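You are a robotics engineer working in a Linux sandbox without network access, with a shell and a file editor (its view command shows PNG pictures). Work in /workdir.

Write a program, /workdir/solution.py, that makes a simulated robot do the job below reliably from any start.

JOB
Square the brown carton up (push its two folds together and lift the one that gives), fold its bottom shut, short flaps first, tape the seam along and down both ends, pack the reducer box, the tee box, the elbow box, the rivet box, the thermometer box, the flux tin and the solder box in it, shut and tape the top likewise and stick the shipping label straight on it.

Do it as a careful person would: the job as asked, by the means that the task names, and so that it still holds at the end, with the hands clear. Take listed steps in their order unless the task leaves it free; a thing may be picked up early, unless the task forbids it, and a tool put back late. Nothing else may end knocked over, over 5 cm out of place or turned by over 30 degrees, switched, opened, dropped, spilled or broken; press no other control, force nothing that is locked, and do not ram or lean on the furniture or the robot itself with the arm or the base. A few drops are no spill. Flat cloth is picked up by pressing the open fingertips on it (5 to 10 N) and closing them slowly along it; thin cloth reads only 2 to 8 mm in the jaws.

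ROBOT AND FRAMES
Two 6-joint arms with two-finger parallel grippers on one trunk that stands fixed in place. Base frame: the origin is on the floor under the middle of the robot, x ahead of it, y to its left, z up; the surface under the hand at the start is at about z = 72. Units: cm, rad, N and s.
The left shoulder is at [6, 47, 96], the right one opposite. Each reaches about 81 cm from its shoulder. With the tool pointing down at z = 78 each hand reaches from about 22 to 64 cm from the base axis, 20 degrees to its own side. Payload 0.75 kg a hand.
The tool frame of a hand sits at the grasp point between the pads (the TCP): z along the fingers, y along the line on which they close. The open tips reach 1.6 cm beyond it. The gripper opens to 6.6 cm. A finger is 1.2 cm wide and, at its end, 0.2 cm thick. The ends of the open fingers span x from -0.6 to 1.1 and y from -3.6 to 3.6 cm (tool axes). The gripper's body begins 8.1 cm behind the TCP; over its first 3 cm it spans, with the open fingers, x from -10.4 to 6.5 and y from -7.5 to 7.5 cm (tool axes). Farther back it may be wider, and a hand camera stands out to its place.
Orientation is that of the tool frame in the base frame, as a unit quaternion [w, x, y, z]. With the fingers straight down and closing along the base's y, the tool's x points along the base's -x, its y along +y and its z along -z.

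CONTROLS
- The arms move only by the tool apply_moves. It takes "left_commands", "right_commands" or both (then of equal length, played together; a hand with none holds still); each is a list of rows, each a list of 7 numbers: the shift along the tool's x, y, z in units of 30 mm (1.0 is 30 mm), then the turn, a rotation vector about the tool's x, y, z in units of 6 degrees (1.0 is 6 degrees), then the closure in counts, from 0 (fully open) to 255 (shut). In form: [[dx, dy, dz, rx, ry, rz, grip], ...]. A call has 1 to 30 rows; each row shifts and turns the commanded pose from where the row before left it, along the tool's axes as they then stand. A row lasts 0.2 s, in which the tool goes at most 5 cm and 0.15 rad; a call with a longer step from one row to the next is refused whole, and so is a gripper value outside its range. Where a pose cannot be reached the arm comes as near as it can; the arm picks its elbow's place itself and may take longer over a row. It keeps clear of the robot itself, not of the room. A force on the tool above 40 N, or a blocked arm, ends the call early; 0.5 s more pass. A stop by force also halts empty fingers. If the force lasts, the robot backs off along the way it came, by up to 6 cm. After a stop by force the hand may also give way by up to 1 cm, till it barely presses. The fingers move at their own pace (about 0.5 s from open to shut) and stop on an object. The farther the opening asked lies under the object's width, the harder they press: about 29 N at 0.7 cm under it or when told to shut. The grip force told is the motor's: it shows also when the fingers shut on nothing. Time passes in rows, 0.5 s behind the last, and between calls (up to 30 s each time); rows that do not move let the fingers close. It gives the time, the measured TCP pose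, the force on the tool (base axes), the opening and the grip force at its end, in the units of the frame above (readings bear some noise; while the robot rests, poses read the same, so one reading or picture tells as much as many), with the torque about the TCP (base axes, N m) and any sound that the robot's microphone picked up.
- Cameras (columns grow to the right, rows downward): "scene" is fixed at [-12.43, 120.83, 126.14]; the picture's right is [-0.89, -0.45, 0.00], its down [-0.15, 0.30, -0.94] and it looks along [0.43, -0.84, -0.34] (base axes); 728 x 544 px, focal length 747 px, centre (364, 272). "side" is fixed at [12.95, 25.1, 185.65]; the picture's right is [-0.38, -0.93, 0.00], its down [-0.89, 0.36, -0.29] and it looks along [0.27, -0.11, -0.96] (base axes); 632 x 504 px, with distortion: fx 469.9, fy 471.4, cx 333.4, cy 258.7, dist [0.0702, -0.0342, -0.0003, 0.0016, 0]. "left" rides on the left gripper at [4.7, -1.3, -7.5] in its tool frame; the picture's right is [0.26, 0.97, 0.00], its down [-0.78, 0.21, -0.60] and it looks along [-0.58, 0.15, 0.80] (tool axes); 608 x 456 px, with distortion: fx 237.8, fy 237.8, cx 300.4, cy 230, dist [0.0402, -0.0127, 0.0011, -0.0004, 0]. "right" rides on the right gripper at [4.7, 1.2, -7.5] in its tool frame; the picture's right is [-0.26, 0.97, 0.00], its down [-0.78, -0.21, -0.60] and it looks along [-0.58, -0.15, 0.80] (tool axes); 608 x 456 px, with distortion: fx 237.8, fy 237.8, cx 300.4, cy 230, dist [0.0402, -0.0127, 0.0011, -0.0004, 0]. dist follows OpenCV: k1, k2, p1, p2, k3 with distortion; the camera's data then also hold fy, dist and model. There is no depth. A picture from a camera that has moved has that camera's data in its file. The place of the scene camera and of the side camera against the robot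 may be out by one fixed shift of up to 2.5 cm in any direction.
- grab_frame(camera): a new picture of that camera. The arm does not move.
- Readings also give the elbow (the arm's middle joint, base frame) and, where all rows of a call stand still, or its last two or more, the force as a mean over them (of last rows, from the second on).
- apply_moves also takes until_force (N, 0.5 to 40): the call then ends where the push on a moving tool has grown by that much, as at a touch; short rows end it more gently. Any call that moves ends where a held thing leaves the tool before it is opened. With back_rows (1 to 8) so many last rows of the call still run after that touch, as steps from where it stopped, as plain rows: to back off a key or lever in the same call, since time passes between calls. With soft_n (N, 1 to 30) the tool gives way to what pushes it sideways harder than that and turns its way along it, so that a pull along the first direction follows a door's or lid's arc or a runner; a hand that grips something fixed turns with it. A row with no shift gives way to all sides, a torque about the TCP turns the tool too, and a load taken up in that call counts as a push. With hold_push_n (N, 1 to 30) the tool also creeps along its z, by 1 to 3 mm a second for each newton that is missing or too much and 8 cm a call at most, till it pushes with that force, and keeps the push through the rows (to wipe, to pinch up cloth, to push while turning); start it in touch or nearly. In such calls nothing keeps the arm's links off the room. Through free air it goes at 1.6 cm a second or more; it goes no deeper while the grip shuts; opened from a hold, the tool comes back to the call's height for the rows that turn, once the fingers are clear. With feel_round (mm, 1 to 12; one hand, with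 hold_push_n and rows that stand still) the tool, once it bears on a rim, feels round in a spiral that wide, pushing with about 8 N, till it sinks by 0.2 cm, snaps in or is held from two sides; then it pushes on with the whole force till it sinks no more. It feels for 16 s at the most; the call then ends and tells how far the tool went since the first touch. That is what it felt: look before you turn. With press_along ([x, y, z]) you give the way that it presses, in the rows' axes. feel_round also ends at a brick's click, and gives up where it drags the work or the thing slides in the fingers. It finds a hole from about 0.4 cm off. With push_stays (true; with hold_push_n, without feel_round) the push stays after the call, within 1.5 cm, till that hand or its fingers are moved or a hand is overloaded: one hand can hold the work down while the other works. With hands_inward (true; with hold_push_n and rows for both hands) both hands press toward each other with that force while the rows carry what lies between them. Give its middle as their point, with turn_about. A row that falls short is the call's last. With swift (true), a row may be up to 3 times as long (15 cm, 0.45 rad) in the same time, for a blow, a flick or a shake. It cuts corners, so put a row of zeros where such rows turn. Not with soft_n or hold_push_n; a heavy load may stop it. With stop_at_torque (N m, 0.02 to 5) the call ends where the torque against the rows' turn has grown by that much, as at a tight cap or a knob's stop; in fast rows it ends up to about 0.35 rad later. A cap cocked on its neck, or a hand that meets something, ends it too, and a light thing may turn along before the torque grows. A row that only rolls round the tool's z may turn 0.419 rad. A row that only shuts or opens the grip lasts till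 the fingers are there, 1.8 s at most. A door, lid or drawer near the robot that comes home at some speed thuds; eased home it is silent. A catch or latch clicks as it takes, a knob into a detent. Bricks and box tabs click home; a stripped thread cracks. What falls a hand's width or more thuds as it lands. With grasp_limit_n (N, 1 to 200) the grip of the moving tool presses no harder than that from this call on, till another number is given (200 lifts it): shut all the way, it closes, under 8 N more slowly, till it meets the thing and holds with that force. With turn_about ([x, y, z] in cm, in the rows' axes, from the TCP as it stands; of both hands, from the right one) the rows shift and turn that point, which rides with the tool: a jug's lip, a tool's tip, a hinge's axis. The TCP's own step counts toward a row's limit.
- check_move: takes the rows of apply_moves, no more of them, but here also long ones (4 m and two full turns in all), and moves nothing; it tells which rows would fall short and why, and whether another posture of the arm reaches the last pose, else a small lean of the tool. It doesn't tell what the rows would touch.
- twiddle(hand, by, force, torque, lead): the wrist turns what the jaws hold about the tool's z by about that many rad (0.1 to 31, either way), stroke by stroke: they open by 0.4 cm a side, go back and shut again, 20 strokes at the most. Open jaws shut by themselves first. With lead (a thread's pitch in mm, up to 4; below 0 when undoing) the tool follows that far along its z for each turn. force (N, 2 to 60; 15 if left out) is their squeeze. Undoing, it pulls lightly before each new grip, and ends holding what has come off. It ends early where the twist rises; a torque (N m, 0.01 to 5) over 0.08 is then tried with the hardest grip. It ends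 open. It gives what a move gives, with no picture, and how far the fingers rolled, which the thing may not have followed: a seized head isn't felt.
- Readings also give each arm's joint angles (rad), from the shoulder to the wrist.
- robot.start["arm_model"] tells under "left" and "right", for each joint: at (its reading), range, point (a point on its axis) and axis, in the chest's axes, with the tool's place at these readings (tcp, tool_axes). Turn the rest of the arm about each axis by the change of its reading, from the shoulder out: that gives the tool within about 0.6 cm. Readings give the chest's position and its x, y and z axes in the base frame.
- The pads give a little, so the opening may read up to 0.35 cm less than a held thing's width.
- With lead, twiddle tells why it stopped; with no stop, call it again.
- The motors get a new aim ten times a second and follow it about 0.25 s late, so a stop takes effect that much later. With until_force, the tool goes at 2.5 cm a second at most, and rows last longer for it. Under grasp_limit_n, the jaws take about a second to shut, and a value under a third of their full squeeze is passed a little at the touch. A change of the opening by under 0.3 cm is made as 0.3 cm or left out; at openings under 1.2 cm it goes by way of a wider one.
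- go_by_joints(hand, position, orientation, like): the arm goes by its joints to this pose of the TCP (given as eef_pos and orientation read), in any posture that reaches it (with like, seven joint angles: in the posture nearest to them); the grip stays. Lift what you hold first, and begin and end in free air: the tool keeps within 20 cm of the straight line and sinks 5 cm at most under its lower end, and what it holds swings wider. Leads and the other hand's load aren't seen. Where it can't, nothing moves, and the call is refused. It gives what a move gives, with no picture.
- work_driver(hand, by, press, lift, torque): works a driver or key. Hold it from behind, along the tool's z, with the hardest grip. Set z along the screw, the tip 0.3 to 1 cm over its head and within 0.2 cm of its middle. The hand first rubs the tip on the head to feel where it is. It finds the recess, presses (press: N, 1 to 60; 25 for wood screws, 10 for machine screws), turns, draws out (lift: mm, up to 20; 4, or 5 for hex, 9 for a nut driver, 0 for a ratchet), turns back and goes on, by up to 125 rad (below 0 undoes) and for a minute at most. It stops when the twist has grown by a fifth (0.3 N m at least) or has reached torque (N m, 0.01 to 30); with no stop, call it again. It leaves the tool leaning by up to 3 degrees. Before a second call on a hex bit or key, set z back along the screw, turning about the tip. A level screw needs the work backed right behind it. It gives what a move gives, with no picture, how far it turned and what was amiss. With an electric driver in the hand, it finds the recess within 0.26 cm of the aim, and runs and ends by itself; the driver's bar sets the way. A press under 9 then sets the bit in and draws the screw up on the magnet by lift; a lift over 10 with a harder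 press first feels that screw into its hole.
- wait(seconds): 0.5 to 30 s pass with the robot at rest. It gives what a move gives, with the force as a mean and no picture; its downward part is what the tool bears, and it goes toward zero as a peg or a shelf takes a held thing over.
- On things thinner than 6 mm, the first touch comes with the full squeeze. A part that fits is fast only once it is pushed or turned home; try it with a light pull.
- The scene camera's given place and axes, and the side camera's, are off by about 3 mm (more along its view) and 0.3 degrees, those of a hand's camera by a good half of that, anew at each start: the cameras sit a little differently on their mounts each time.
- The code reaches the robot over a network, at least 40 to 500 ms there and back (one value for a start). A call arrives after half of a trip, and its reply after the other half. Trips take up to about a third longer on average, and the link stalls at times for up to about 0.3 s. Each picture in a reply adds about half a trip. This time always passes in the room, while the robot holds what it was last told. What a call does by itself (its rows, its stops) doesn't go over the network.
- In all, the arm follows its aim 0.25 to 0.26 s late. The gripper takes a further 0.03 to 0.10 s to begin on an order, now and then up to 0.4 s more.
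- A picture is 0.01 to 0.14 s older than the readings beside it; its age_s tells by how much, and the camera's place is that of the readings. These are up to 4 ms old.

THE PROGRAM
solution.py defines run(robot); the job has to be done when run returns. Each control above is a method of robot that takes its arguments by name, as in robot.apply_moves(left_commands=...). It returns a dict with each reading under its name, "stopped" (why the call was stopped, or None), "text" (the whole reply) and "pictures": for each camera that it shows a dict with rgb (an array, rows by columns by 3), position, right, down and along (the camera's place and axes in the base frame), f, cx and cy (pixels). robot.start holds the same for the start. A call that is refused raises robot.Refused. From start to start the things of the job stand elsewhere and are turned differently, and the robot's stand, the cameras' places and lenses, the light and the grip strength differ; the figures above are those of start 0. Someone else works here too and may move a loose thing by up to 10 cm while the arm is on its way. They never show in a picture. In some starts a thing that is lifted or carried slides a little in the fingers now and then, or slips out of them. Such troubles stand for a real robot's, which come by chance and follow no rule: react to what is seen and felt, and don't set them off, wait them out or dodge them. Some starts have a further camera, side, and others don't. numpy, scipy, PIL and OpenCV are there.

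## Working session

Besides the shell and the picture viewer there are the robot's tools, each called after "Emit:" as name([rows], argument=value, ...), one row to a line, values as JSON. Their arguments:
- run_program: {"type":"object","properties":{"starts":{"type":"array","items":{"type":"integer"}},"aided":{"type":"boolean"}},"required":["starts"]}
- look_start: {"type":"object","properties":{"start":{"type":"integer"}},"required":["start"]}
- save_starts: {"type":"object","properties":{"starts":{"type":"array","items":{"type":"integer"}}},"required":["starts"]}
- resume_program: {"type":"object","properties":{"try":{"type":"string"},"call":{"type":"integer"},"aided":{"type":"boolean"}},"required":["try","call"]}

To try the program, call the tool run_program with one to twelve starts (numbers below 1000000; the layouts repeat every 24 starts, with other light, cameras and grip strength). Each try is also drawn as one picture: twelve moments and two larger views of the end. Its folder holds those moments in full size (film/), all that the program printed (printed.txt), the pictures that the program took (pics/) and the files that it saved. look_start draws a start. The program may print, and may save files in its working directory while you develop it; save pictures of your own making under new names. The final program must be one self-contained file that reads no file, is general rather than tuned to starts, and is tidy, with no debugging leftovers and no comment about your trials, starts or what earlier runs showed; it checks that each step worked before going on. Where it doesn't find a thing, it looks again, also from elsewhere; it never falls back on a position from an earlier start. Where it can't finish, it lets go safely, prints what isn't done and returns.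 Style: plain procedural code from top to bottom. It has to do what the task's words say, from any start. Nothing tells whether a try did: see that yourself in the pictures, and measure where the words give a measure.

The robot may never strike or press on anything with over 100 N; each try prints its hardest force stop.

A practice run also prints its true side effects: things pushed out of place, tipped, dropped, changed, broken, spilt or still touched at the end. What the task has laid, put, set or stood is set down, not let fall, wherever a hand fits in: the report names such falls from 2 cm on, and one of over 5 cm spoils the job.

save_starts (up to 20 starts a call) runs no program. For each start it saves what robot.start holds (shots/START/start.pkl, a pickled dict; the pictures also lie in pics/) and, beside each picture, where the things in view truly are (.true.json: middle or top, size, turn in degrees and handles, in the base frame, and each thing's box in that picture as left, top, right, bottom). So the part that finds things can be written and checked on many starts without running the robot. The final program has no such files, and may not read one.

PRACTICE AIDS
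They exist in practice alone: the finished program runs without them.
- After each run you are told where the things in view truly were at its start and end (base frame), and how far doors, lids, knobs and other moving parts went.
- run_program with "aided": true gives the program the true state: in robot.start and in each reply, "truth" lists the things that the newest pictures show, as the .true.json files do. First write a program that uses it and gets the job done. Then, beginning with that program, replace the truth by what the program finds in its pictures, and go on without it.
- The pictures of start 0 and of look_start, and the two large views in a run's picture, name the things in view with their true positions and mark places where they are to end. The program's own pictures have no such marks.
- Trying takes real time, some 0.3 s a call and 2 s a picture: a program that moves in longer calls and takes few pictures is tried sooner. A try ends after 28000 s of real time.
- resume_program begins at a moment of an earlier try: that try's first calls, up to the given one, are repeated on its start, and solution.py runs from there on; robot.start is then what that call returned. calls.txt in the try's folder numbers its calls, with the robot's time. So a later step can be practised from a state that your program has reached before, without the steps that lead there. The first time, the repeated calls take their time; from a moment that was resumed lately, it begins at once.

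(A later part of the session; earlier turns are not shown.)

```bash
cd /workdir; cat dev/src/60*.py dev/src/70*.py
```

```text
# ---------------------------------------------------------------- what stands where

DISC = ((5.35, 2.2), (4.2, 4.2), (2.2, 5.35))
GUN_PARTS = [(ROLL - vec(a, b, 2.9), ROLL + vec(a, b, 2.7)) for a, b in DISC] + [
    (HANDLE - vec(6.15, 1.1, 1.7), HANDLE + vec(6.15, 1.1, 1.7)), (vec(10, -6.3, -2.9), vec(15.4, -2.5, 2.7))]
LOOKOUTS = [((38, -14, 106), (42, -14), 0), ((28, -32, 102), (44, -18), 20), ((48, -22, 99), (43, -8), 60),
            ((33, -16, 97), (45, -30), -55), ((50, -38, 104), (43, -20), -90), ((42, -44, 100), (46, -40), 10)]


def parts_of(name):
    """The blocks, in its own axes, that stand for a thing on the table."""
    if name == "tape gun":
        return [(low + GUN_LIES * Z, high + GUN_LIES * Z) for low, high in GUN_PARTS]
    if name == "label feeder":
        return [((-1.8, -6, TABLE), (8.6, 6, LABEL_LIES)), ((-5.7, -3.8, LABEL_LIES - 0.2), (0, 3.8, LABEL_LIES))]
    length, width, height = ITEMS[name][1:] if name in ITEMS else FLAT_THINGS[name] + (0,)
    return [((-length / 2, -width / 2, TABLE), (length / 2, width / 2, BOARD + height))]


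def blocks_of(names):
    return [(vec(*S.things[name][:2], 0), turn(Z, S.things[name][2]), low, high)
            for name in names if name in S.things for low, high in parts_of(name)]


def carton_blocks(pose, flaps):
    blocks = []
    for o, u, v in carton_faces(S.stance, flaps):
        axes = turn(Z, pose[2]) @ np.column_stack([unit(u), unit(v), unit(np.cross(u, v))])
        blocks.append((placed(o, pose), axes, (0, 0, -0.2), (norm(u), norm(v), 0.2)))
    return blocks


def surroundings(without=()):
    """Blocks for the table, the robot, what stands at the back of the table, and the loose things."""
    back = max([59.0] + [pose[0] + 5 for name, pose in S.things.items() if name in ITEMS])
    fixed = [((0, -90, 0), (99, 90, TABLE)), ((-40, -65, 0), (17, 65, 83)), ((back, -25, 0), (99, 10, 77)),
             ((back + 4, -8, 0), (99, 75, 85)), ((back + 9, -8, 0), (99, 75, 98))]
    return [(0 * Z, np.eye(3), *block) for block in fixed] + blocks_of(set(S.things) - set(without))


def obstacles():
    return surroundings() + (carton_blocks(S.carton, S.flaps) if S.stance else [])


def lookout(hand, place, target, swing):
    """A pose from which a hand's camera sees a place on the table; all three are given for the right hand."""
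    mirror = vec(1, MIRROR[hand], 1)
    p = mirror * place
    return Aim(p, frame(mirror * vec(*target, TABLE) - p - 7.5 * Z, heading(90 + swing * MIRROR[hand])) @ turn(Y, 12))


def park(hand):
    """Takes a hand up and aside, out of the way and out of the overview."""
    travel(hand, Aim(vec(30, -42 * MIRROR[hand], 103), leaning(20 * MIRROR[hand], 10)))


def overview():
    return [look(S.overview)]


def survey():
    """Looks at the table from several places, which calibrates arms and cameras, and finds the things."""
    hand_views = []
    for place, target, swing in LOOKOUTS:
        goals = {hand: postures(hand, *lookout(hand, place, target, swing)[:2])[0] for hand in HANDS}
        play({hand: [Row(q, OPEN, np.zeros(6)) for q in joint_rows(hand, S.arm[hand].q, goals[hand])] for hand in HANDS})
        hand_views += [look(hand) for hand in HANDS]
    views = overview()
    S.things = calibrate(views, hand_views)
    for hand in HANDS:
        S.arm[hand].q = true_joints(hand)
    board = S.things["tape board"]
    gun = find_gun(views, board, 22)
    label = find_label(views, vec(*board[:2], board[2] + 90), 20, LABEL_LIES)
    check(gun is not None and label is not None, "the tape gun or the label is not to be seen")
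    S.things.update({"tape gun": gun, "label feeder": label})
    for name in ITEMS:
        pose = find_item(name, views + hand_views[-2:-1], S.things["order board"], 19)
        if pose is not None:
            S.things[name] = pose
    compare_things()  #D


def see_flat_things():
    """Finds the flat carton and the boards anew."""
    views = overview()
    things = np.array(list(find_flat_things(views).values()))
    for window in (8, 5, 4):
        misfit = match_outlines(views[0], things, window)
        things = least_squares(lambda x: misfit(None, x.reshape(3, 3)), things.ravel(), things.ravel(),
                               np.tile([3, 3, 5], 3), window / 4).reshape(3, 3)
    S.things["carton"] = things[0]
    compare_things()  #D


def see_carton(*flaps):
    """Finds the carton anew; each flap is given by its angle or by the range in which it may be."""
    flaps = flaps or S.flaps
    S.view = look(S.overview)
    pose, angles, share = fit_carton([S.view], S.stance, S.carton, flaps)
    if share < 0.45 or norm(pose[:2] - S.carton[:2]) > 2.8:
        pose, angles, share = max((pose, angles, share), fit_carton([S.view], S.stance, S.carton, flaps, 11), key=lambda fit: fit[2])
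    compare_carton(pose, angles, share)  #D
    check(share > 0.25, "the carton is not where it should be")
    S.carton, S.flaps = pose, angles


def footprint_gap(pose, length, width):
    """The distance from the boards of a rectangle on the table."""
    outline = block_points((-length / 2, -width / 2, TABLE + 0.5), (length / 2, width / 2, TABLE + 0.6))
    return gaps(placed(outline, pose), blocks_of(["order board", "tape board"])).min()


def free_spot(x, y, azimuth):
    """The place nearest to x, y at which the carton stands well clear of the boards."""
    def cost(pose):
        return norm((pose - (x, y, azimuth)) * vec(1.5, 1, 0)) + 4 * max(0, 2.5 - footprint_gap(pose, 25, 18))
    return min(grid(x + span(2, 1), y + span(10, 0.5), [azimuth]), key=cost)

# ---------------------------------------------------------------- squaring the carton up

FLAT_HEIGHT, LANDING = 1.3, -0.6


def at_left_fold(pose, line, inward, height, tilt=23, force=NO_FORCE):
    """The left hand's aim at the flat carton's left fold, on a line along it; the force is in the carton's axes."""
    return corner_at(placed((inward - 20.5, line, TABLE + height), pose), leaning(pose[2], tilt), 0, turn(Z, pose[2]) @ force)


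def at_right_fold(pose, line, inward, height, force=NO_FORCE):
    """The open right hand with one fingertip hooked over the right fold, and the other at a height over the carton."""
    R = turn(X, 14) @ turn(Z, -35) @ leaning(180, 0, 90)
    hook = vec(21.05 - inward, line + 0.3, TABLE + height - 0.8)
    return tips_at(placed(hook + OPEN / 2 * R[:, 1], pose), turn(Z, pose[2]) @ R, OPEN, turn(Z, pose[2]) @ force)


def waist_lever(poses, line):
    """The longer of the levers with which a push between the folds works on the arms' first joints."""
    across = np.column_stack([-sin(poses[:, 2]), cos(poses[:, 2])])
    return np.max([((poses[:, :2] - shoulder[:2]) * across).sum(1) + line for shoulder in SHOULDER.values()], 0)


def squaring_costs(poses, line):
    """How badly the flat carton lies at each pose for the hands to come down beside its folds."""
    blocks = blocks_of(set(S.things) - {"carton"})
    frames = [(vec(x, y, 0), turn(Z, yaw)) for x, y, yaw in poses]
    outline = block_points((-20.5, -13.6, TABLE + 0.5), (20.5, 13.6, TABLE + 0.6))[::2]
    costs = 3 * np.maximum(0.8 - room(outline, frames, blocks), 0) ** 2
    for hand, aim in zip(HANDS, (at_left_fold(0 * Z, line, LANDING, 0.45), at_right_fold(0 * Z, line, LANDING, FLAT_HEIGHT))):
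        points = aim.p + hand_points(hand, aim.opening) @ aim.R.T
        free = room(points[points[:, 2] < TABLE + 9], frames, blocks)
        costs += 0.6 * np.maximum(1.4 - free, 0) ** 2 + 4 * np.maximum(0.4 - free, 0) ** 2
    x, y, yaw = poses.T
    cramped = np.maximum(39 + 0.2 * (yaw + 90) - x, 0) + 0.5 * np.maximum(y - 8, 0)
    return costs + 0.6 * cramped + 0.3 * np.maximum(waist_lever(poses, line) - 33, 0) + 0.02 * np.abs(x - 41)


def plan_squaring():
    """The best pose for the flat carton, whether it has to be moved there, and the line to push along."""
    pose = S.things["carton"]
    poses = np.vstack([pose, grid(np.arange(39, 48), pose[1] + span(8, 0.5), -90 + span(8, 4))])
    lines = (-4.0, -3.0, -1.5)
    costs = np.array([squaring_costs(poses, line) + 0.02 * line for line in lines])
    best = poses[costs.min(0).argmin()]
    note("   squaring", pose, costs[:, 0], "best", best, costs.min().round(2))  #D
    return best, costs[:, 0].min() > costs.min() + 0.6, lines[costs[:, 0].argmin()]


def drag_flat_carton(goal):
    """Slides the flat carton to a pose under the fingertips of both hands."""
    start = S.things["carton"]

    def press(hand, share, height, force=0):
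        points = [placed((15 * MIRROR[hand], 0, TABLE + 1 + 0.3 * MIRROR[hand] + height), start + s * (goal - start))
                  for s in (share, 0, 1)]
        way = (points[2] - points[1]) / (norm(points[2] - points[1]) + 1) * (0 < share)
        return tips_at(points[0], leaning(40 * MIRROR[hand], 10), 0, force * (0.4 * way - Z))

    for hand in HANDS:
        travel(hand, press(hand, 0, 8), press(hand, 0, 0), press(hand, 1, 0))
    move(free=True, **{hand: press(hand, 0, 2.5) for hand in HANDS})
    move(step=1, **{hand: [press(hand, 0, 0)] + [press(hand, share, 0, 6) for share in (0, 0.02, 0.5, 1)]
                    + [press(hand, 1, 0.5), press(hand, 1, 6)] for hand in HANDS})


def place_flat_carton():
    """Brings the flat carton to where there is room, and the hands over its folds. Returns the line to push along."""
    goal, must_move, line = plan_squaring()
    drift = np.zeros(3)
    for drags in range(4):
        if must_move:
            drag_flat_carton(goal - drift)
        pose = goal if must_move else S.things["carton"]
        travel("left", at_left_fold(pose, line, LANDING, 8), at_left_fold(pose, line, 7, 1.5, 44))
        travel("right", at_right_fold(pose, line, LANDING, 10), at_right_fold(pose, line, 10, 17))
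        see_flat_things()
        drift += np.clip(0.5 * (S.things["carton"] - pose), -0.8, 0.8) * must_move
        goal, must_move, line = plan_squaring()
        if not must_move:
            break
    return line


def square_up():
    """Pushes the two folds together and lifts the right one, till the carton lies as a square tube."""
    line = place_flat_carton()
    pose = S.things["carton"]
    squeeze = min(28, 880 / waist_lever(pose[None], line)[0])

    def lower(inward, height, force=0):
        return dict(left=at_left_fold(pose, line, inward, 0.47 + height, force=-force * Z),
                    right=at_right_fold(pose, line, inward, FLAT_HEIGHT + height, -force * Z))

    def lift(*stages):
        ways = {"left": [], "right": []}
        for angle, force, down in stages:
            shortening = 17 * (1 - cos(angle))
            slide = min(7, 0.9 * shortening)
            ways["left"].append(at_left_fold(pose, line, slide, np.interp(angle, (35, 80), (0.47, 1.5)) + high["left"],
                                             np.interp(angle, (35, 80), (23, 44)), force * X - Z * (angle < 30)))
            ways["right"].append(at_right_fold(pose, line, shortening - slide, 0.7 + 17 * sin(angle) + high["right"],
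                                               -force * X - down * Z))
        move(step=0.8, **ways)
        overshoot = (measured("left").p - aimed("left").p - measured("right").p + aimed("right").p) @ heading(pose[2])
        note("   overshoot", stages[-1], round(overshoot, 1))  #D
        check(overshoot < 2.5, "a finger has slipped off the carton's fold")
        check(overshoot > -1.3, "the carton does not give")

    move(free=True, **lower(LANDING, 5))
    move(free=True, **lower(LANDING, 2))
    settle(*HANDS)
    move(step=0.6, **lower(LANDING, 0, 2))
    move(step=0.3, **lower(0.2, 0, 2))
    high = {hand: np.clip(measured(hand).p[2] - aimed(hand).p[2], -0.6, 0.3) for hand in HANDS}
    note("   felt", high)  #D
    lift((2, 6, 1), (2, 12, 0))
    lift((2, 14, 0), (8, 14, -2), (8, 20, -1), (8, 20, -1), (8, squeeze, -1), (12, squeeze, 0), (22, 18, 3))
    lift((35, 10, 4), (50, 7, 4))
    lift((65, 5, 5), (80, 4, 7), (90, 3, 12))
    S.stance, S.flaps, S.carton = LYING, [0, 0, 0, 0], vec(*placed((-1.6, 0, 0), pose)[:2], pose[2] + 180)
    del S.things["carton"]
    move(step=1.5, left=[shifted(aimed("left"), out * heading(S.carton[2]) + up * Z) for out, up in ((0.5, 1.5), (2, 10))])
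    see_carton()


def on_carton(aim, pose=None):
    """An aim, given in the axes of the carton from the middle of its upper face, in the base frame."""
    pose = S.carton if pose is None else pose
    top = S.stance.height + (HALF_WIDTH + CARD if S.stance.tilt else HALF_HEIGHT)
    axes = turn(Z, pose[2])
    return Aim(placed(aim.p + top * Z, pose), axes @ aim.R, aim.opening, (aim.push.reshape(2, 3) @ axes.T).ravel())


def crease_force(angle, radius, torque, rest=0):
    """The force that holds a flap at an angle, at a radius from its crease."""
    yielding = (rest + 4.9) / 0.573
    return torque / radius * np.clip((angle - rest) / (yielding - rest), 0, 1) * np.interp(angle, (90, 120), (1, 0.6))


def in_carton(point):
    """A point of the base frame in the axes of the carton."""
    return (point - on_carton(Aim(0 * Z, np.eye(3))).p) @ turn(Z, S.carton[2])


def tips_of(hand):
    """Where a hand's fingertips are, in the axes of the carton."""
    return in_carton(backed(measured(hand), -1.6).p)


def pinning(hand, height, force=0):
    """Fingertips on the upper wall of the lying tube, which they keep from springing flat."""
    point, R, opening = (7 * X, leaning(180, 45), 4) if hand == "left" else (1.5 * Y, leaning(-30, 40), 6)
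    return on_carton(corner_at(point + height * Z, R, opening, force * (0.25 * X - Z)))


def pin(hand):
    travel(hand, pinning(hand, 4), pinning(hand, 0))
    move(step=1, **{hand: [pinning(hand, 0.3), pinning(hand, 0, 14)]})
    check(abs(tips_of(hand)[2]) < 1.5, "the carton does not stand square")


def unpin(hand):
    aim = aimed(hand)
    move(step=1.5, **{hand: [shifted(aim, 0 * Z), shifted(aim, 6 * Z - 2 * MIRROR[hand] * heading(S.carton[2]))]})


def lock_square():
    """Folds one short flap into the tube, which keeps it from springing flat again."""
    hinge = vec(HALF_LENGTH + CARD, HALF_HEIGHT - CARD, -7.7)

    def fold(angle, away=0):
        inward = -X * cos(angle) - Y * sin(angle)
        point = hinge + 6 * (Y * cos(angle) - X * sin(angle)) - away * inward
        return on_carton(tips_at(point, leaning(-180 + 0.38 * angle, 75), 0, inward * crease_force(angle, 6, 27) * (away == 0)))

    for hand, other in (HANDS, HANDS[::-1]):
        pin(hand)
        unpin(other)
    travel("left", fold(-10, 2), fold(0), fold(110))
    see_carton()
    angle = -10
    for _ in range(3):
        move(step=1, left=[fold(a) for a in np.linspace(angle, 110, 9)])
        see_carton(100, 0, 0, 0)
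        angle = azimuth_of(tips_of("left") - hinge) % 360 - 90
        note("   lock angle", round(angle))  #D
        if angle > 100:
            break
    check(angle > 90, "the short flap does not fold in")
    move(step=1.5, left=[fold(a, 0.3) for a in (85, 65, 45, 25)] + [fold(0, 1), fold(-10, 4)])
    unpin("right")
    S.flaps = [55, 0, 0, 0]


# ---------------------------------------------------------------- turning the carton

def carry_round(stance, goal, grips):
    """Squeezes the end walls at these points and turns the carton a quarter turn away from the robot."""
    corners = np.array([o + a * u + b * v for o, u, v in carton_faces(S.stance, S.flaps) for a in (0, 1) for b in (0, 1)])
    corners -= S.stance.height * Z
    slants = {}

    def hold(hand, middle, axes, out=0, force=0, slant=None):
        to_wall, forward = slant or slants[hand]
        inward, pointing = MIRROR[hand] * X, -Y * sin(forward) - Z * cos(forward)
        R = frame(sin(to_wall) * inward + cos(to_wall) * pointing, np.cross(inward, pointing))
        point = vec(0, *grips[hand]) - (HALF_LENGTH + CARD + out) * inward
        return corner_at(middle + axes @ point, axes @ R, 3.8, force * axes @ inward)

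    def standing(up=0):
        return vec(*S.carton[:2], S.stance.height + up), turn(Z, S.carton[2])

    def path():
        half = (S.carton + goal) / 2
        steps = [standing(1.5)]
        for angle in range(0, 91, 15):
            height = TABLE + 2 - (corners @ turn(X, angle).T)[:, 2].min()
            steps.append((vec(*(half + (goal - half) * angle / 90)[:2], height), turn(Z, goal[2]) @ turn(X, angle)))
        return steps + [(vec(*goal[:2], stance.height - 0.1), steps[-1][1])]

    def whole_way(hand, slant=None):
        return [hold(hand, *standing(7), 3.5, slant=slant)] + [hold(hand, *step, slant=slant) for step in path()]

    def merit(hand, slant):
        aims = whole_way(hand, slant)
        free = room(hand_points(hand, 3.8), aims + [shifted(aims[0], -7 * Z)], surroundings()).min()
        return min(ease(hand, aims), 0.3) + 0.1 * min(free, 1.5) - 0.003 * norm(vec(*slant) - (53, 45))

    for hand in HANDS:
        slants[hand] = max(itertools.product((50, 54, 60), (45, 35, 55, 25)), key=partial(merit, hand))
        note("   slant", hand, slants[hand], round(merit(hand, slants[hand]), 2))  #D
        travel(hand, *whole_way(hand))
    see_carton()
    move(free=True, **{hand: hold(hand, *standing(), 2) for hand in HANDS})
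    move(step=0.7, **{hand: [hold(hand, *standing(), 0.5), hold(hand, *standing(), 0, 12)] for hand in HANDS})
    move(step=1.7, spin=0.1, **{hand: [hold(hand, *step, 0, 12) for step in path()] for hand in HANDS})
    middle, axes = path()[-1]
    move(step=1, **{hand: hold(hand, middle, axes, 2.5) for hand in HANDS})
    move(**{hand: hold(hand, middle + 9 * Z, axes, 5) for hand in HANDS})


def tip_over(stance, flaps, goal, grips):
    """Tips the carton into the next stance, in which its upper flaps are as given."""
    for _ in range(3):
        carry_round(stance, goal, grips)
        views = overview()
        before, after = fit_carton(views, S.stance, goal, S.flaps, 5), fit_carton(views, stance, goal, flaps, 5)
        S.carton = before[0]
        note("   tipped?", round(before[2], 2), round(after[2], 2))  #D
        if after[2] > before[2]:
            S.stance, S.carton, S.flaps = stance, *after[:2]
            compare_carton(*after)  #D
            return
    raise Trouble("the carton does not tip over")


def stand_up():
    tip_over(BOTTOM_UP, ((40, 68), 0, 0, 0), free_spot(39, -1, 90), {"left": (2, -1), "right": (2, 1)})


# ---------------------------------------------------------------- folding the flaps

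def on_flap(out, angle, radius, away):
    """A point off the outer face of the flap on the side `out`, and that face's normal."""
    normal = out * cos(angle) + Z * sin(angle)
    hinge = out * vec(HALF_LENGTH, HALF_WIDTH, 0)
    return hinge + radius * (Z * cos(angle) - out * sin(angle)) + (CARD + away) * normal, normal


def at_short_flap(hand, angle, away=0, rest=0):
    """Shut fingertips on the short flap at that hand's end."""
    radius = np.interp(angle, (-10, 0, 40, 60, 120), (7, 6.5, 7, 6.6, 5.2))
    point, normal = on_flap(-MIRROR[hand] * X, angle, radius, away + 0.15)
    tilt = np.interp(angle, (0, 60, 130), (32, 22, 10))
    R = leaning(180, tilt, -90) if hand == "left" else leaning(0, tilt)
    return on_carton(tips_at(point - CARD * Z, R, 0, -normal * crease_force(angle, radius, 27, rest) * (away == 0)))


def astride_edge(point, outward, height, away=0, force=0):
    """The open left hand with one fingertip outside a wall, and the other on the flap that folds from it."""
    R = leaning(azimuth_of(outward) + 180, 15, -90)
    middle = point + (away - OPEN / 2 * cos(15)) * outward + (height - OPEN / 2 * sin(15)) * Z
    return on_carton(tips_at(middle, R, OPEN, -force * Z))


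def astride_left_end(height, away=0, force=0):
    return astride_edge(vec(HALF_LENGTH + CARD, 1.5, 0), X, height, away, force)


def astride_far_side(height, away=0, force=0):
    return astride_edge(vec(1, -HALF_WIDTH - CARD, 0), -Y, height, away, force)


def pinching_far_flap(angle, radius, opening, inward=0, force=0, x=-7):
    """The right hand's fingers on both faces of the far flap."""
    fold = turn(-X, angle)
    R = fold @ leaning(0, np.interp(radius, (4.5, 10), (15, 30)))
    return on_carton(tips_at(vec(x, -HALF_WIDTH, 0) + fold @ vec(0, inward - CARD / 2, radius), R, opening, -force * Z))


def pressing_far_flap(angle, away=0):
    """One left fingertip on the far flap, and the other past its edge, where it keeps the carton from sliding."""
    point, normal = on_flap(-Y, angle, 5.6, away + 0.1)
    force = -normal * crease_force(angle, 5.6, 38) * (away == 0)
    return on_carton(corner_at(point + vec(7, 1.9, 0), leaning(180, 20), 3.6, force))


def pinching_near_flap(height, opening, outward=0, force=0, pose=None):
    return on_carton(tips_at(vec(-7, HALF_WIDTH + CARD / 2 + outward, height), leaning(0, 20), opening, -force * Z), pose)


def pressing_near_flap(angle, away=0, force=0):
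    point, normal = on_flap(Y, angle, 6.7, away)
    R = leaning(-90, np.interp(angle, (0, 90), (35, 25)))
    return on_carton(corner_at(point, R, 0, -normal * (force + crease_force(angle, 6.7, 38)) * (away == 0)))


def fold_short_flaps():
    """Folds both short flaps; the left hand stays on its flap and holds the carton."""
    fresh = S.flaps[0] < 30
    travel("right", backed(at_short_flap("right", -10, 1), 4), at_short_flap("right", 112),
           pinching_far_flap(0, 10, 4), pinching_far_flap(50, 0, 4))
    later = astride_left_end(8, 0.8), astride_left_end(0), pressing_far_flap(45), pressing_far_flap(90)
    if fresh:
        travel("left", backed(at_short_flap("left", -10, 1), 4), at_short_flap("left", 112), *later)
    else:
        travel("left", *later)
    see_carton()
    angles = [0, 20, 40, 60, 80, 100, 118]
    move(step=2, free=True, right=at_short_flap("right", -10, 1), left=at_short_flap("left", -10, 1) if fresh else astride_left_end(5, 0.8))
    if fresh:
        move(step=1, left=[at_short_flap("left", a) for a in angles], right=[at_short_flap("right", a) for a in angles[:4]])
        move(step=2, left=[at_short_flap("left", 85, rest=62), at_short_flap("left", 58, 0.5), at_short_flap("left", 58, 3),
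                           astride_left_end(8, 0.8), astride_left_end(5, 0.8)])
    move(step=1, left=[astride_left_end(2, 0.6, 2), astride_left_end(-0.3, 0.4, 5), astride_left_end(-0.3, 0, 5)])
    move(step=1, right=[at_short_flap("right", a) for a in angles[4 * fresh:]])
    S.flaps[:2] = 90, 90
    peek("side")  #D
    move(step=2.5, right=[at_short_flap("right", 85, rest=62), at_short_flap("right", 58, 0.5), at_short_flap("right", 58, 4),
                          on_carton(tips_at(vec(-7, -3, 10.5), leaning(0, 30), 5)), pinching_far_flap(0, 10.5, 5)])
    see_carton(90, (30, 78), *S.flaps[2:])


def fold_far_flap():
    """Folds the far long flap over the short ones; the left hand stays on it."""
    splay = 8 * sin(S.flaps[2])
    move(step=2.5, free=True, right=[pinching_far_flap(0, 10.5, 5, 0.4 + 0.7 * splay), pinching_far_flap(0, 7, 5, 0.4 + 0.7 * splay),
                                     pinching_far_flap(0, 4, 4, 0.4)])
    settle("right")
    move(step=1, right=pinching_far_flap(0, -0.2, 2.6, 0.4, 4))
    move(rest=3, right=pinching_far_flap(0, -0.2, 0, force=4))
    check(0.1 < opening_of("right") < 0.6 and tips_of("right")[2] < 0.9, "the fingers have missed the far flap")
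    move(step=0.5, spin=0.08, right=[pinching_far_flap(angle, -0.2, 0, force=3) for angle in (20, 40, 51)])
    S.flaps[:3] = 90, 90, 48
    peek("side")  #D
    move(step=2, free=True, left=[astride_left_end(2, 0.8), astride_left_end(9, 0.8), shifted(pressing_far_flap(46, 0.3), 5 * Z)])
    move(step=0.7, left=[pressing_far_flap(46, 0.3), pressing_far_flap(54)])
    move(rest=2, right=pinching_far_flap(50, 0.3, 1.4))
    out = [pinching_far_flap(51, radius, opening, x=x)
           for radius, opening, x in ((1.7, 1.6, -7.4), (3, 2.6, -7.8), (4.8, 4, -8.3), (5, 4, -17))]
    move(step=1.5, right=out + [shifted(out[-1], 8 * Z - 2 * heading(S.carton[2]))])
    peek("side")  #D
    move(step=0.8, left=[pressing_far_flap(angle) for angle in (65, 78, 93)])
    S.flaps[2] = 88


def turn_for_taping():
    """Takes the carton by its near flap and turns it so that the tape gun can run along the seam."""
    goal = free_spot(39, 2, 150)
    splay = -8 * sin(S.flaps[3])
    travel("right", pinching_near_flap(11, 5, 0.7 * splay), pinching_near_flap(3, 5), pinching_near_flap(3, 5, pose=goal))
    see_carton(88, 88, (20, 92), S.flaps[3])
    check(S.flaps[2] > 60, "the far flap is not folded")
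    move(free=True, right=[pinching_near_flap(10, 5, 0.7 * splay), pinching_near_flap(3, 5, 0.5 * splay)])
    move(rest=3, right=pinching_near_flap(3, 0))
    move(step=1.5, left=[pressing_far_flap(70, 0.2), pressing_far_flap(50, 0.2), shifted(pressing_far_flap(45, 0.2), 5 * Z)])
    move(left=shifted(aimed("left"), vec(0, 14, 6)))
    move(step=1.5, spin=0.09, right=[pinching_near_flap(3.2, 0, pose=pose) for pose in np.linspace(S.carton, goal, 6)[1:]]
         + [pinching_near_flap(3, 0, force=3, pose=goal)])
    S.carton, S.flaps[:3] = goal, (85, 85, 46)
    travel("left", astride_far_side(9, 0.8), astride_far_side(0))
    see_carton(85, 85, (30, 62), S.flaps[3] / 2)


def fold_near_flap():
    """Folds the near long flap while the left hand holds the far one and the carton."""
    move(step=1.2, left=[astride_far_side(8, 0.8), astride_far_side(5, 0.8, 2), astride_far_side(0.2, 0.5, 8), astride_far_side(0.1, 0, 8)])
    S.flaps[2] = 88
    start = S.flaps[3] * 2 - 8
    move(rest=2, right=Aim(*aimed("right")[:2], 4))
    move(right=backed(aimed("right"), 8))
    travel("right", backed(pressing_near_flap(start, 1), 4), pressing_near_flap(90))
    move(free=True, right=pressing_near_flap(start, 1))
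    move(step=1, right=[pressing_near_flap(angle) for angle in (start + 10, 20, 40, 60, 75)] + [pressing_near_flap(92, force=3)])
    peek("side")  #D
    move(step=2, right=[pressing_near_flap(60, 0.3), pressing_near_flap(40, 2), backed(pressing_near_flap(30, 4), 12)],
         left=[astride_far_side(3, 0.8), astride_far_side(8, 0.8), shifted(astride_far_side(8, 0.8), vec(-5, 12, 3))])
    see_carton(85, 85, (30, 62), (30, 62))
```

```bash
cd /workdir; cat dev/src/95*.py dev/devtools.py
```

```text
# ---------------------------------------------------------------- the job

def closing(end):
    return [(f"fold the short {end} flaps", fold_short_flaps), (f"fold the far {end} flap", fold_far_flap),
            (f"turn the carton for the {end} seam", turn_for_taping), (f"fold the near {end} flap", fold_near_flap),
            (f"take the gun for the {end} seam", take_gun), (f"tape the {end} seam", run_tape),
            (f"put the gun back after the {end} seam", put_gun_back), (f"check the {end} seam", seam_is_taped)]


STEPS = ([("look over the table", survey), ("square the carton up", square_up), ("lock it square", lock_square),
          ("stand it on its top", stand_up)] + closing("bottom")
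         + [("tip the carton onto its side", tip_onto_side), ("stand it on its bottom", tip_upright),
            ("spread the flaps", spread_long_flaps)]
         + [(f"pack the {name}", partial(pack, name)) for name in ITEMS] + closing("top") + [("stick the label on", stick_label)])


def begin(robot):
    S.robot, S.reply, S.heard = robot, robot.start, []
    S.overview = "side" if "side" in robot.start["pictures"] else "scene"
    S.errors = {"left": np.zeros(12), "right": np.zeros(12), S.overview: np.zeros(6)}
    S.things, S.stance = {}, None
    S.arm = {hand: SimpleNamespace(opening=OPEN, load=[]) for hand in HANDS}
    for hand in HANDS:
        adopt(hand)


def run(robot):
    robot = Spy(robot)  #D
    begin(robot)
    for number, (words, step) in enumerate(STEPS):
        if not checkpoint(number, words): continue  #D
        try:
            step()
        except (Trouble, robot.Refused) as trouble:
            note("TROUBLE", words, trouble); peek("side", "scene")  #D
            print(f"Could not {words}: {trouble}")
            return
    checkpoint(len(STEPS), "end")  #D

# ---- development only
import pickle,glob,os,time,sys
np.set_printoptions(precision=1,suppress=True,linewidth=200,legacy='1.25')
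DEV=SimpleNamespace(n=0,move=0,clock=0,T={},fresh=[],first=0,pic=0,t0=time.process_time(),dry=False)
def note(*a):
    with open('log.txt','a') as f: print(' '.join(' '.join(map(str,a)).replace('[ ','[').replace('. ',' ').replace('.]',']').split()).replace('[ ','['),file=f)
class Spy:
    def __init__(s,r): s.r=r; s.start=r.start; s.Refused=r.Refused; s.take(r.start)
    def take(s,g):
        if g.get('truth'):
            DEV.fresh=[t['name'].replace('brown carton ','') for t in g['truth']]; DEV.T.update(zip(DEV.fresh,g['truth']))
    def __getattr__(s,k):
        def f(**a):
            DEV.n+=1; g=getattr(s.r,k)(**a); s.take(g)
            if 'clock' in g: DEV.move,DEV.clock=DEV.n,g['clock']
            if k=='grab_frame' and not DEV.dry:
                c=a['camera']; DEV.pic+=1; os.makedirs('v',exist_ok=True); P=dict(g['pictures'][c]); cv2.imwrite(f'v/{DEV.n:03d}_{c}.png',P.pop('rgb')[...,::-1])
                pickle.dump(dict(pic=P,T={k:DEV.T[k] for k in DEV.fresh},S=state_of(),who=callers()),open(f'v/{DEV.n:03d}_{c}.pkl','wb'))
            return g
        return f
def state_of():
    d={k:v for k,v in vars(S).items() if k!='robot'}; d['reply']={k:v for k,v in S.reply.items() if k not in('pictures','truth','arm_model')}; d.pop('view',0); d['grip']=tuple(d['grip']) if 'grip' in d else (0,0)
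    d['stance']=S.stance and tuple(S.stance); return d
def callers():
    f=sys._getframe(); out=[]
    while f: out.append((f.f_code.co_name,f.f_lineno)); f=f.f_back
    skip=('go_by_joints','callers','f','report','play','audit','move','travel','settle','set_fingers','flip_wrist','look','overview','peek','roll','see_carton','compare_carton','run','<module>','<listcomp>')
    names=[n for n,l in out]; out=[o for o in out[:names.index('run') if 'run' in names else None] if o[0] not in skip]
    return f'{out[0][0]}:{out[0][1]}' if out else ''
def report(rows):
    s=f"[{DEV.n} {S.reply['clock']:.0f}] {callers()}"
    for h in rows:
        m,a=measured(h),aimed(h); s+=f" {h[0]} p{m.p} d{m.p-a.p} a{np.degrees(norm(rotvec_of(m.R@a.R.T))):.0f} F{np.round(S.reply[h+'_wrist_force'])} o{opening_of(h):.2f}"
    if S.reply['stopped']: s+=' STOP '+S.reply['stopped'][11:110]
    for l in S.reply['text'].split('\n'):
        if 'out of reach' in l: s+=' SHORT '+l[:5]+l[57:170]
        if 'heard' in l: s+=' '+l
    note(s)
def audit(rows):
    if not S.things: return
    n=max(map(len,rows.values())); P={h:[Aim(*tool_pose(h,rows[h][min(i,len(rows[h])-1)].q)) if h in rows else aimed(h) for i in range(n)] for h in HANDS}
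    for h,v in rows.items():
        pts=hand_points(h,v[-1].opening); o=HANDS[h=='left']; Q=np.array([r.q for r in v])-joint_offsets(h,S.errors[h]); m=np.minimum(Q-LOWEST,HIGHEST-Q)
        if m.min()<0.02: note(f'   LIMIT {callers()} {h} joint {m.min(0).argmin()+1} {m.min():.2f}')
        if np.abs(Q[:,4]).min()<0.1 and len(Q)>1: note(f'   SINGULAR {callers()} {h} {np.abs(Q[:,4]).min():.2f}')
        if Q[:,2].min()<0.3: note(f'   STRETCH {callers()} {h} {Q[:,2].min():.2f}')
        W=np.array([a.p-HAND_LENGTH*a.R[:,2] for a in P[h]]); w=gap_to_block(W,(-40,-65,0),(17,65,83))
        if w.min()<6: note(f'   BODY {callers()} {h}',W[w.argmin()],round(w.min(),1))
        G={k:room(pts,P[h],blocks_of([k])).min() for k in S.things if k!='carton'}; G['fixed']=room(pts,P[h],surroundings(S.things)[1:]).min()
        G['hand']=min(room(pts,[a],hand_blocks(o,b))[0] for a,b in zip(P[h],P[o]))
        for k,g in G.items():
            if g<0.3 and not(k=='fixed' and S.arm[h].load and g>-4.5) and not(k=='label feeder' and g>-0.2 and 'label' in callers()) and not(k=='tape board' and 'gun' in callers()) and not(k=='tape gun' and callers().startswith('take_gun')) and not(k in ITEMS and g<-1.2 and callers().startswith('pack')): note(f'   CLEAR {callers()} {h} {k} {g:.1f}')
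def true_carton():
    T,F=DEV.T,DEV.fresh
    if 'brown carton' not in T: return None
    c=T['brown carton']; C=vec(*c['centre']); ex=heading(c['yaw']); O=None
    if 'back wall' in F and 'brown carton' in F: O=(C+vec(*T['back wall']['centre']))/2
    elif 'left wall' in F and 'right wall' in F: O=(vec(*T['left wall']['centre'])+vec(*T['right wall']['centre']))/2
    elif 'left wall' in F: O=vec(*T['left wall']['centre'])+12.175*ex
    elif 'right wall' in F: O=vec(*T['right wall']['centre'])-12.175*ex
    return O,c['yaw']%180
def truth_line():
    return ' '.join(f"{k.replace(' flap','').replace('bottom','b').replace('top','t')}={DEV.T[k]['now']:.0f}" for k in sorted(DEV.fresh) if 'now' in DEV.T[k] and abs(DEV.T[k]['now'])>1.5 and k not in('back wall','right wall'))
def peek(*cams):
    for c in cams: S.robot.grab_frame(camera=c)
    if DEV.fresh: note(f'   [{DEV.n}] truth',true_carton(),truth_line())
def compare_carton(pose,angles,share):
    t=true_carton() if DEV.fresh else None
    note(f'   [{DEV.n}] SEEN {callers()}',pose,np.round(angles),f'{share:.2f} moved',pose-S.carton,*(('err',vec(*(pose-t[0])[:2],wrap(pose[2]-t[1],180)),'z',round(t[0][2],2),truth_line()) if t and t[0] is not None else ()))
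def compare_things():
    s=f'   [{DEV.n}] THINGS'
    for k,p in S.things.items():
        t=DEV.T.get({'carton':'brown carton','tape gun':'red tape gun','label feeder':'shipping label'}.get(k,k))
        if t and (k=='carton' or DEV.n<30):
            c=vec(*t['centre'])+8.5*heading(t['yaw'])*(k=='carton'); s+=f" {k.split()[0]}{vec(*(p-c)[:2],wrap(p[2]-t['yaw']-90*(k=='label feeder'),180))}"
    note(s,'missing',[k for k in ITEMS if k not in S.things])
def compare_grip(x):
    s=f'   [{DEV.n}] GRIP'
    if 'red tape gun' in DEV.fresh:
        t=DEV.T['red tape gun']; m=measured('right'); c=(vec(*t['centre'])-m.p)@m.R; d=(vec(*t['centre'])-t['handles'][0])@m.R
        s+=f" true centre {c} pivot {-np.degrees(np.arctan2(d[2],d[0])):.0f}"
    note(s,'seen centre',S.grip.p,'x',x); true_roller(True)
def true_roller(have=False):
    if DEV.dry or not have or 'red tape gun' not in DEV.fresh: return
    t=DEV.T['red tape gun']; c=vec(*t['centre']); d=unit(c-t['handles'][0]); R=measured('right').R
    n=unit(np.cross(d,-R[:,1])); a=np.arctan2(1.8,9.3); w=np.cross(n,d); u=d*np.cos(a)-w*np.sin(a); v=np.cross(n,u); r=c+14.2*u-5.1*v
    T=true_carton()
    if T and T[0] is not None: note('   TRUE roller',(r-T[0]-5.05*Z)@turn(Z,T[1]),'model',roller_place())
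def compare_gun(p):
    if 'red tape gun' in DEV.fresh: t=DEV.T['red tape gun']; note('   gun err',p-vec(*t['centre'][:2],t['yaw']))
def compare_item(k,p):
    if k in DEV.fresh: t=DEV.T[k]; note('   item err',k,vec(*(p[:2]-t['centre'][:2]),wrap(p[2]-t['yaw'],180)))
def compare_packed(k):
    if DEV.T and not DEV.dry:
        peek('left'); note('   PACKED',[(n.split()[0],in_carton(vec(*DEV.T[n]['centre'])),round(wrap(DEV.T[n]['yaw']-S.carton[2],180)),round(DEV.T[n].get('tilt',0))) for n in ITEMS if n in DEV.fresh and n not in S.things][-3:])
def true_label():
    if 'shipping label' in DEV.fresh:
        t=DEV.T['shipping label']; note('   LABEL',in_carton(vec(*t['centre'])),'yaw',round(wrap(t['yaw']+90-true_carton()[1],180),1),'tilt',t.get('tilt'))
def checkpoint(number,words):
    if number==0 and S.robot.start['clock']>0:
        r=S.robot.start
        for f in sorted(glob.glob('/workdir/runs/*/ck/*.pkl'),key=os.path.getmtime)[::-1]:
            if f.endswith(f"_{r['clock']:.1f}.pkl"):
                K=pickle.load(open(f,'rb'))
                if np.abs(np.subtract(K['S']['reply']['left_eef_pos'],r['left_eef_pos'])).max()<0.5:
                    vars(S).update(K['S']); S.stance=S.stance and Stance(*S.stance); S.grip=Grip(*getattr(S,'grip',(0,0))); DEV.first,DEV.n,DEV.T=K['number'],K['move'],K['T']; DEV.move,DEV.clock=DEV.n,r['clock']
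                    DEV.first=[w for w,_ in STEPS].index(K['words']) if K['words']!='end' else K['number']; note('RESUMED',f); break
        else: raise SystemExit('no checkpoint')
    if number<DEV.first: return False
    note(f'CHECKPOINT {number} {words} call {DEV.move} cpu {time.process_time()-DEV.t0:.0f}')
    if not DEV.dry:
        os.makedirs('ck',exist_ok=True); pickle.dump(dict(S=state_of(),number=number,words=words,move=DEV.move,T=DEV.T),open(f'ck/{number:02d}_{DEV.move}_{DEV.clock:.1f}.pkl','wb'))
    return number<STOP_AT
```

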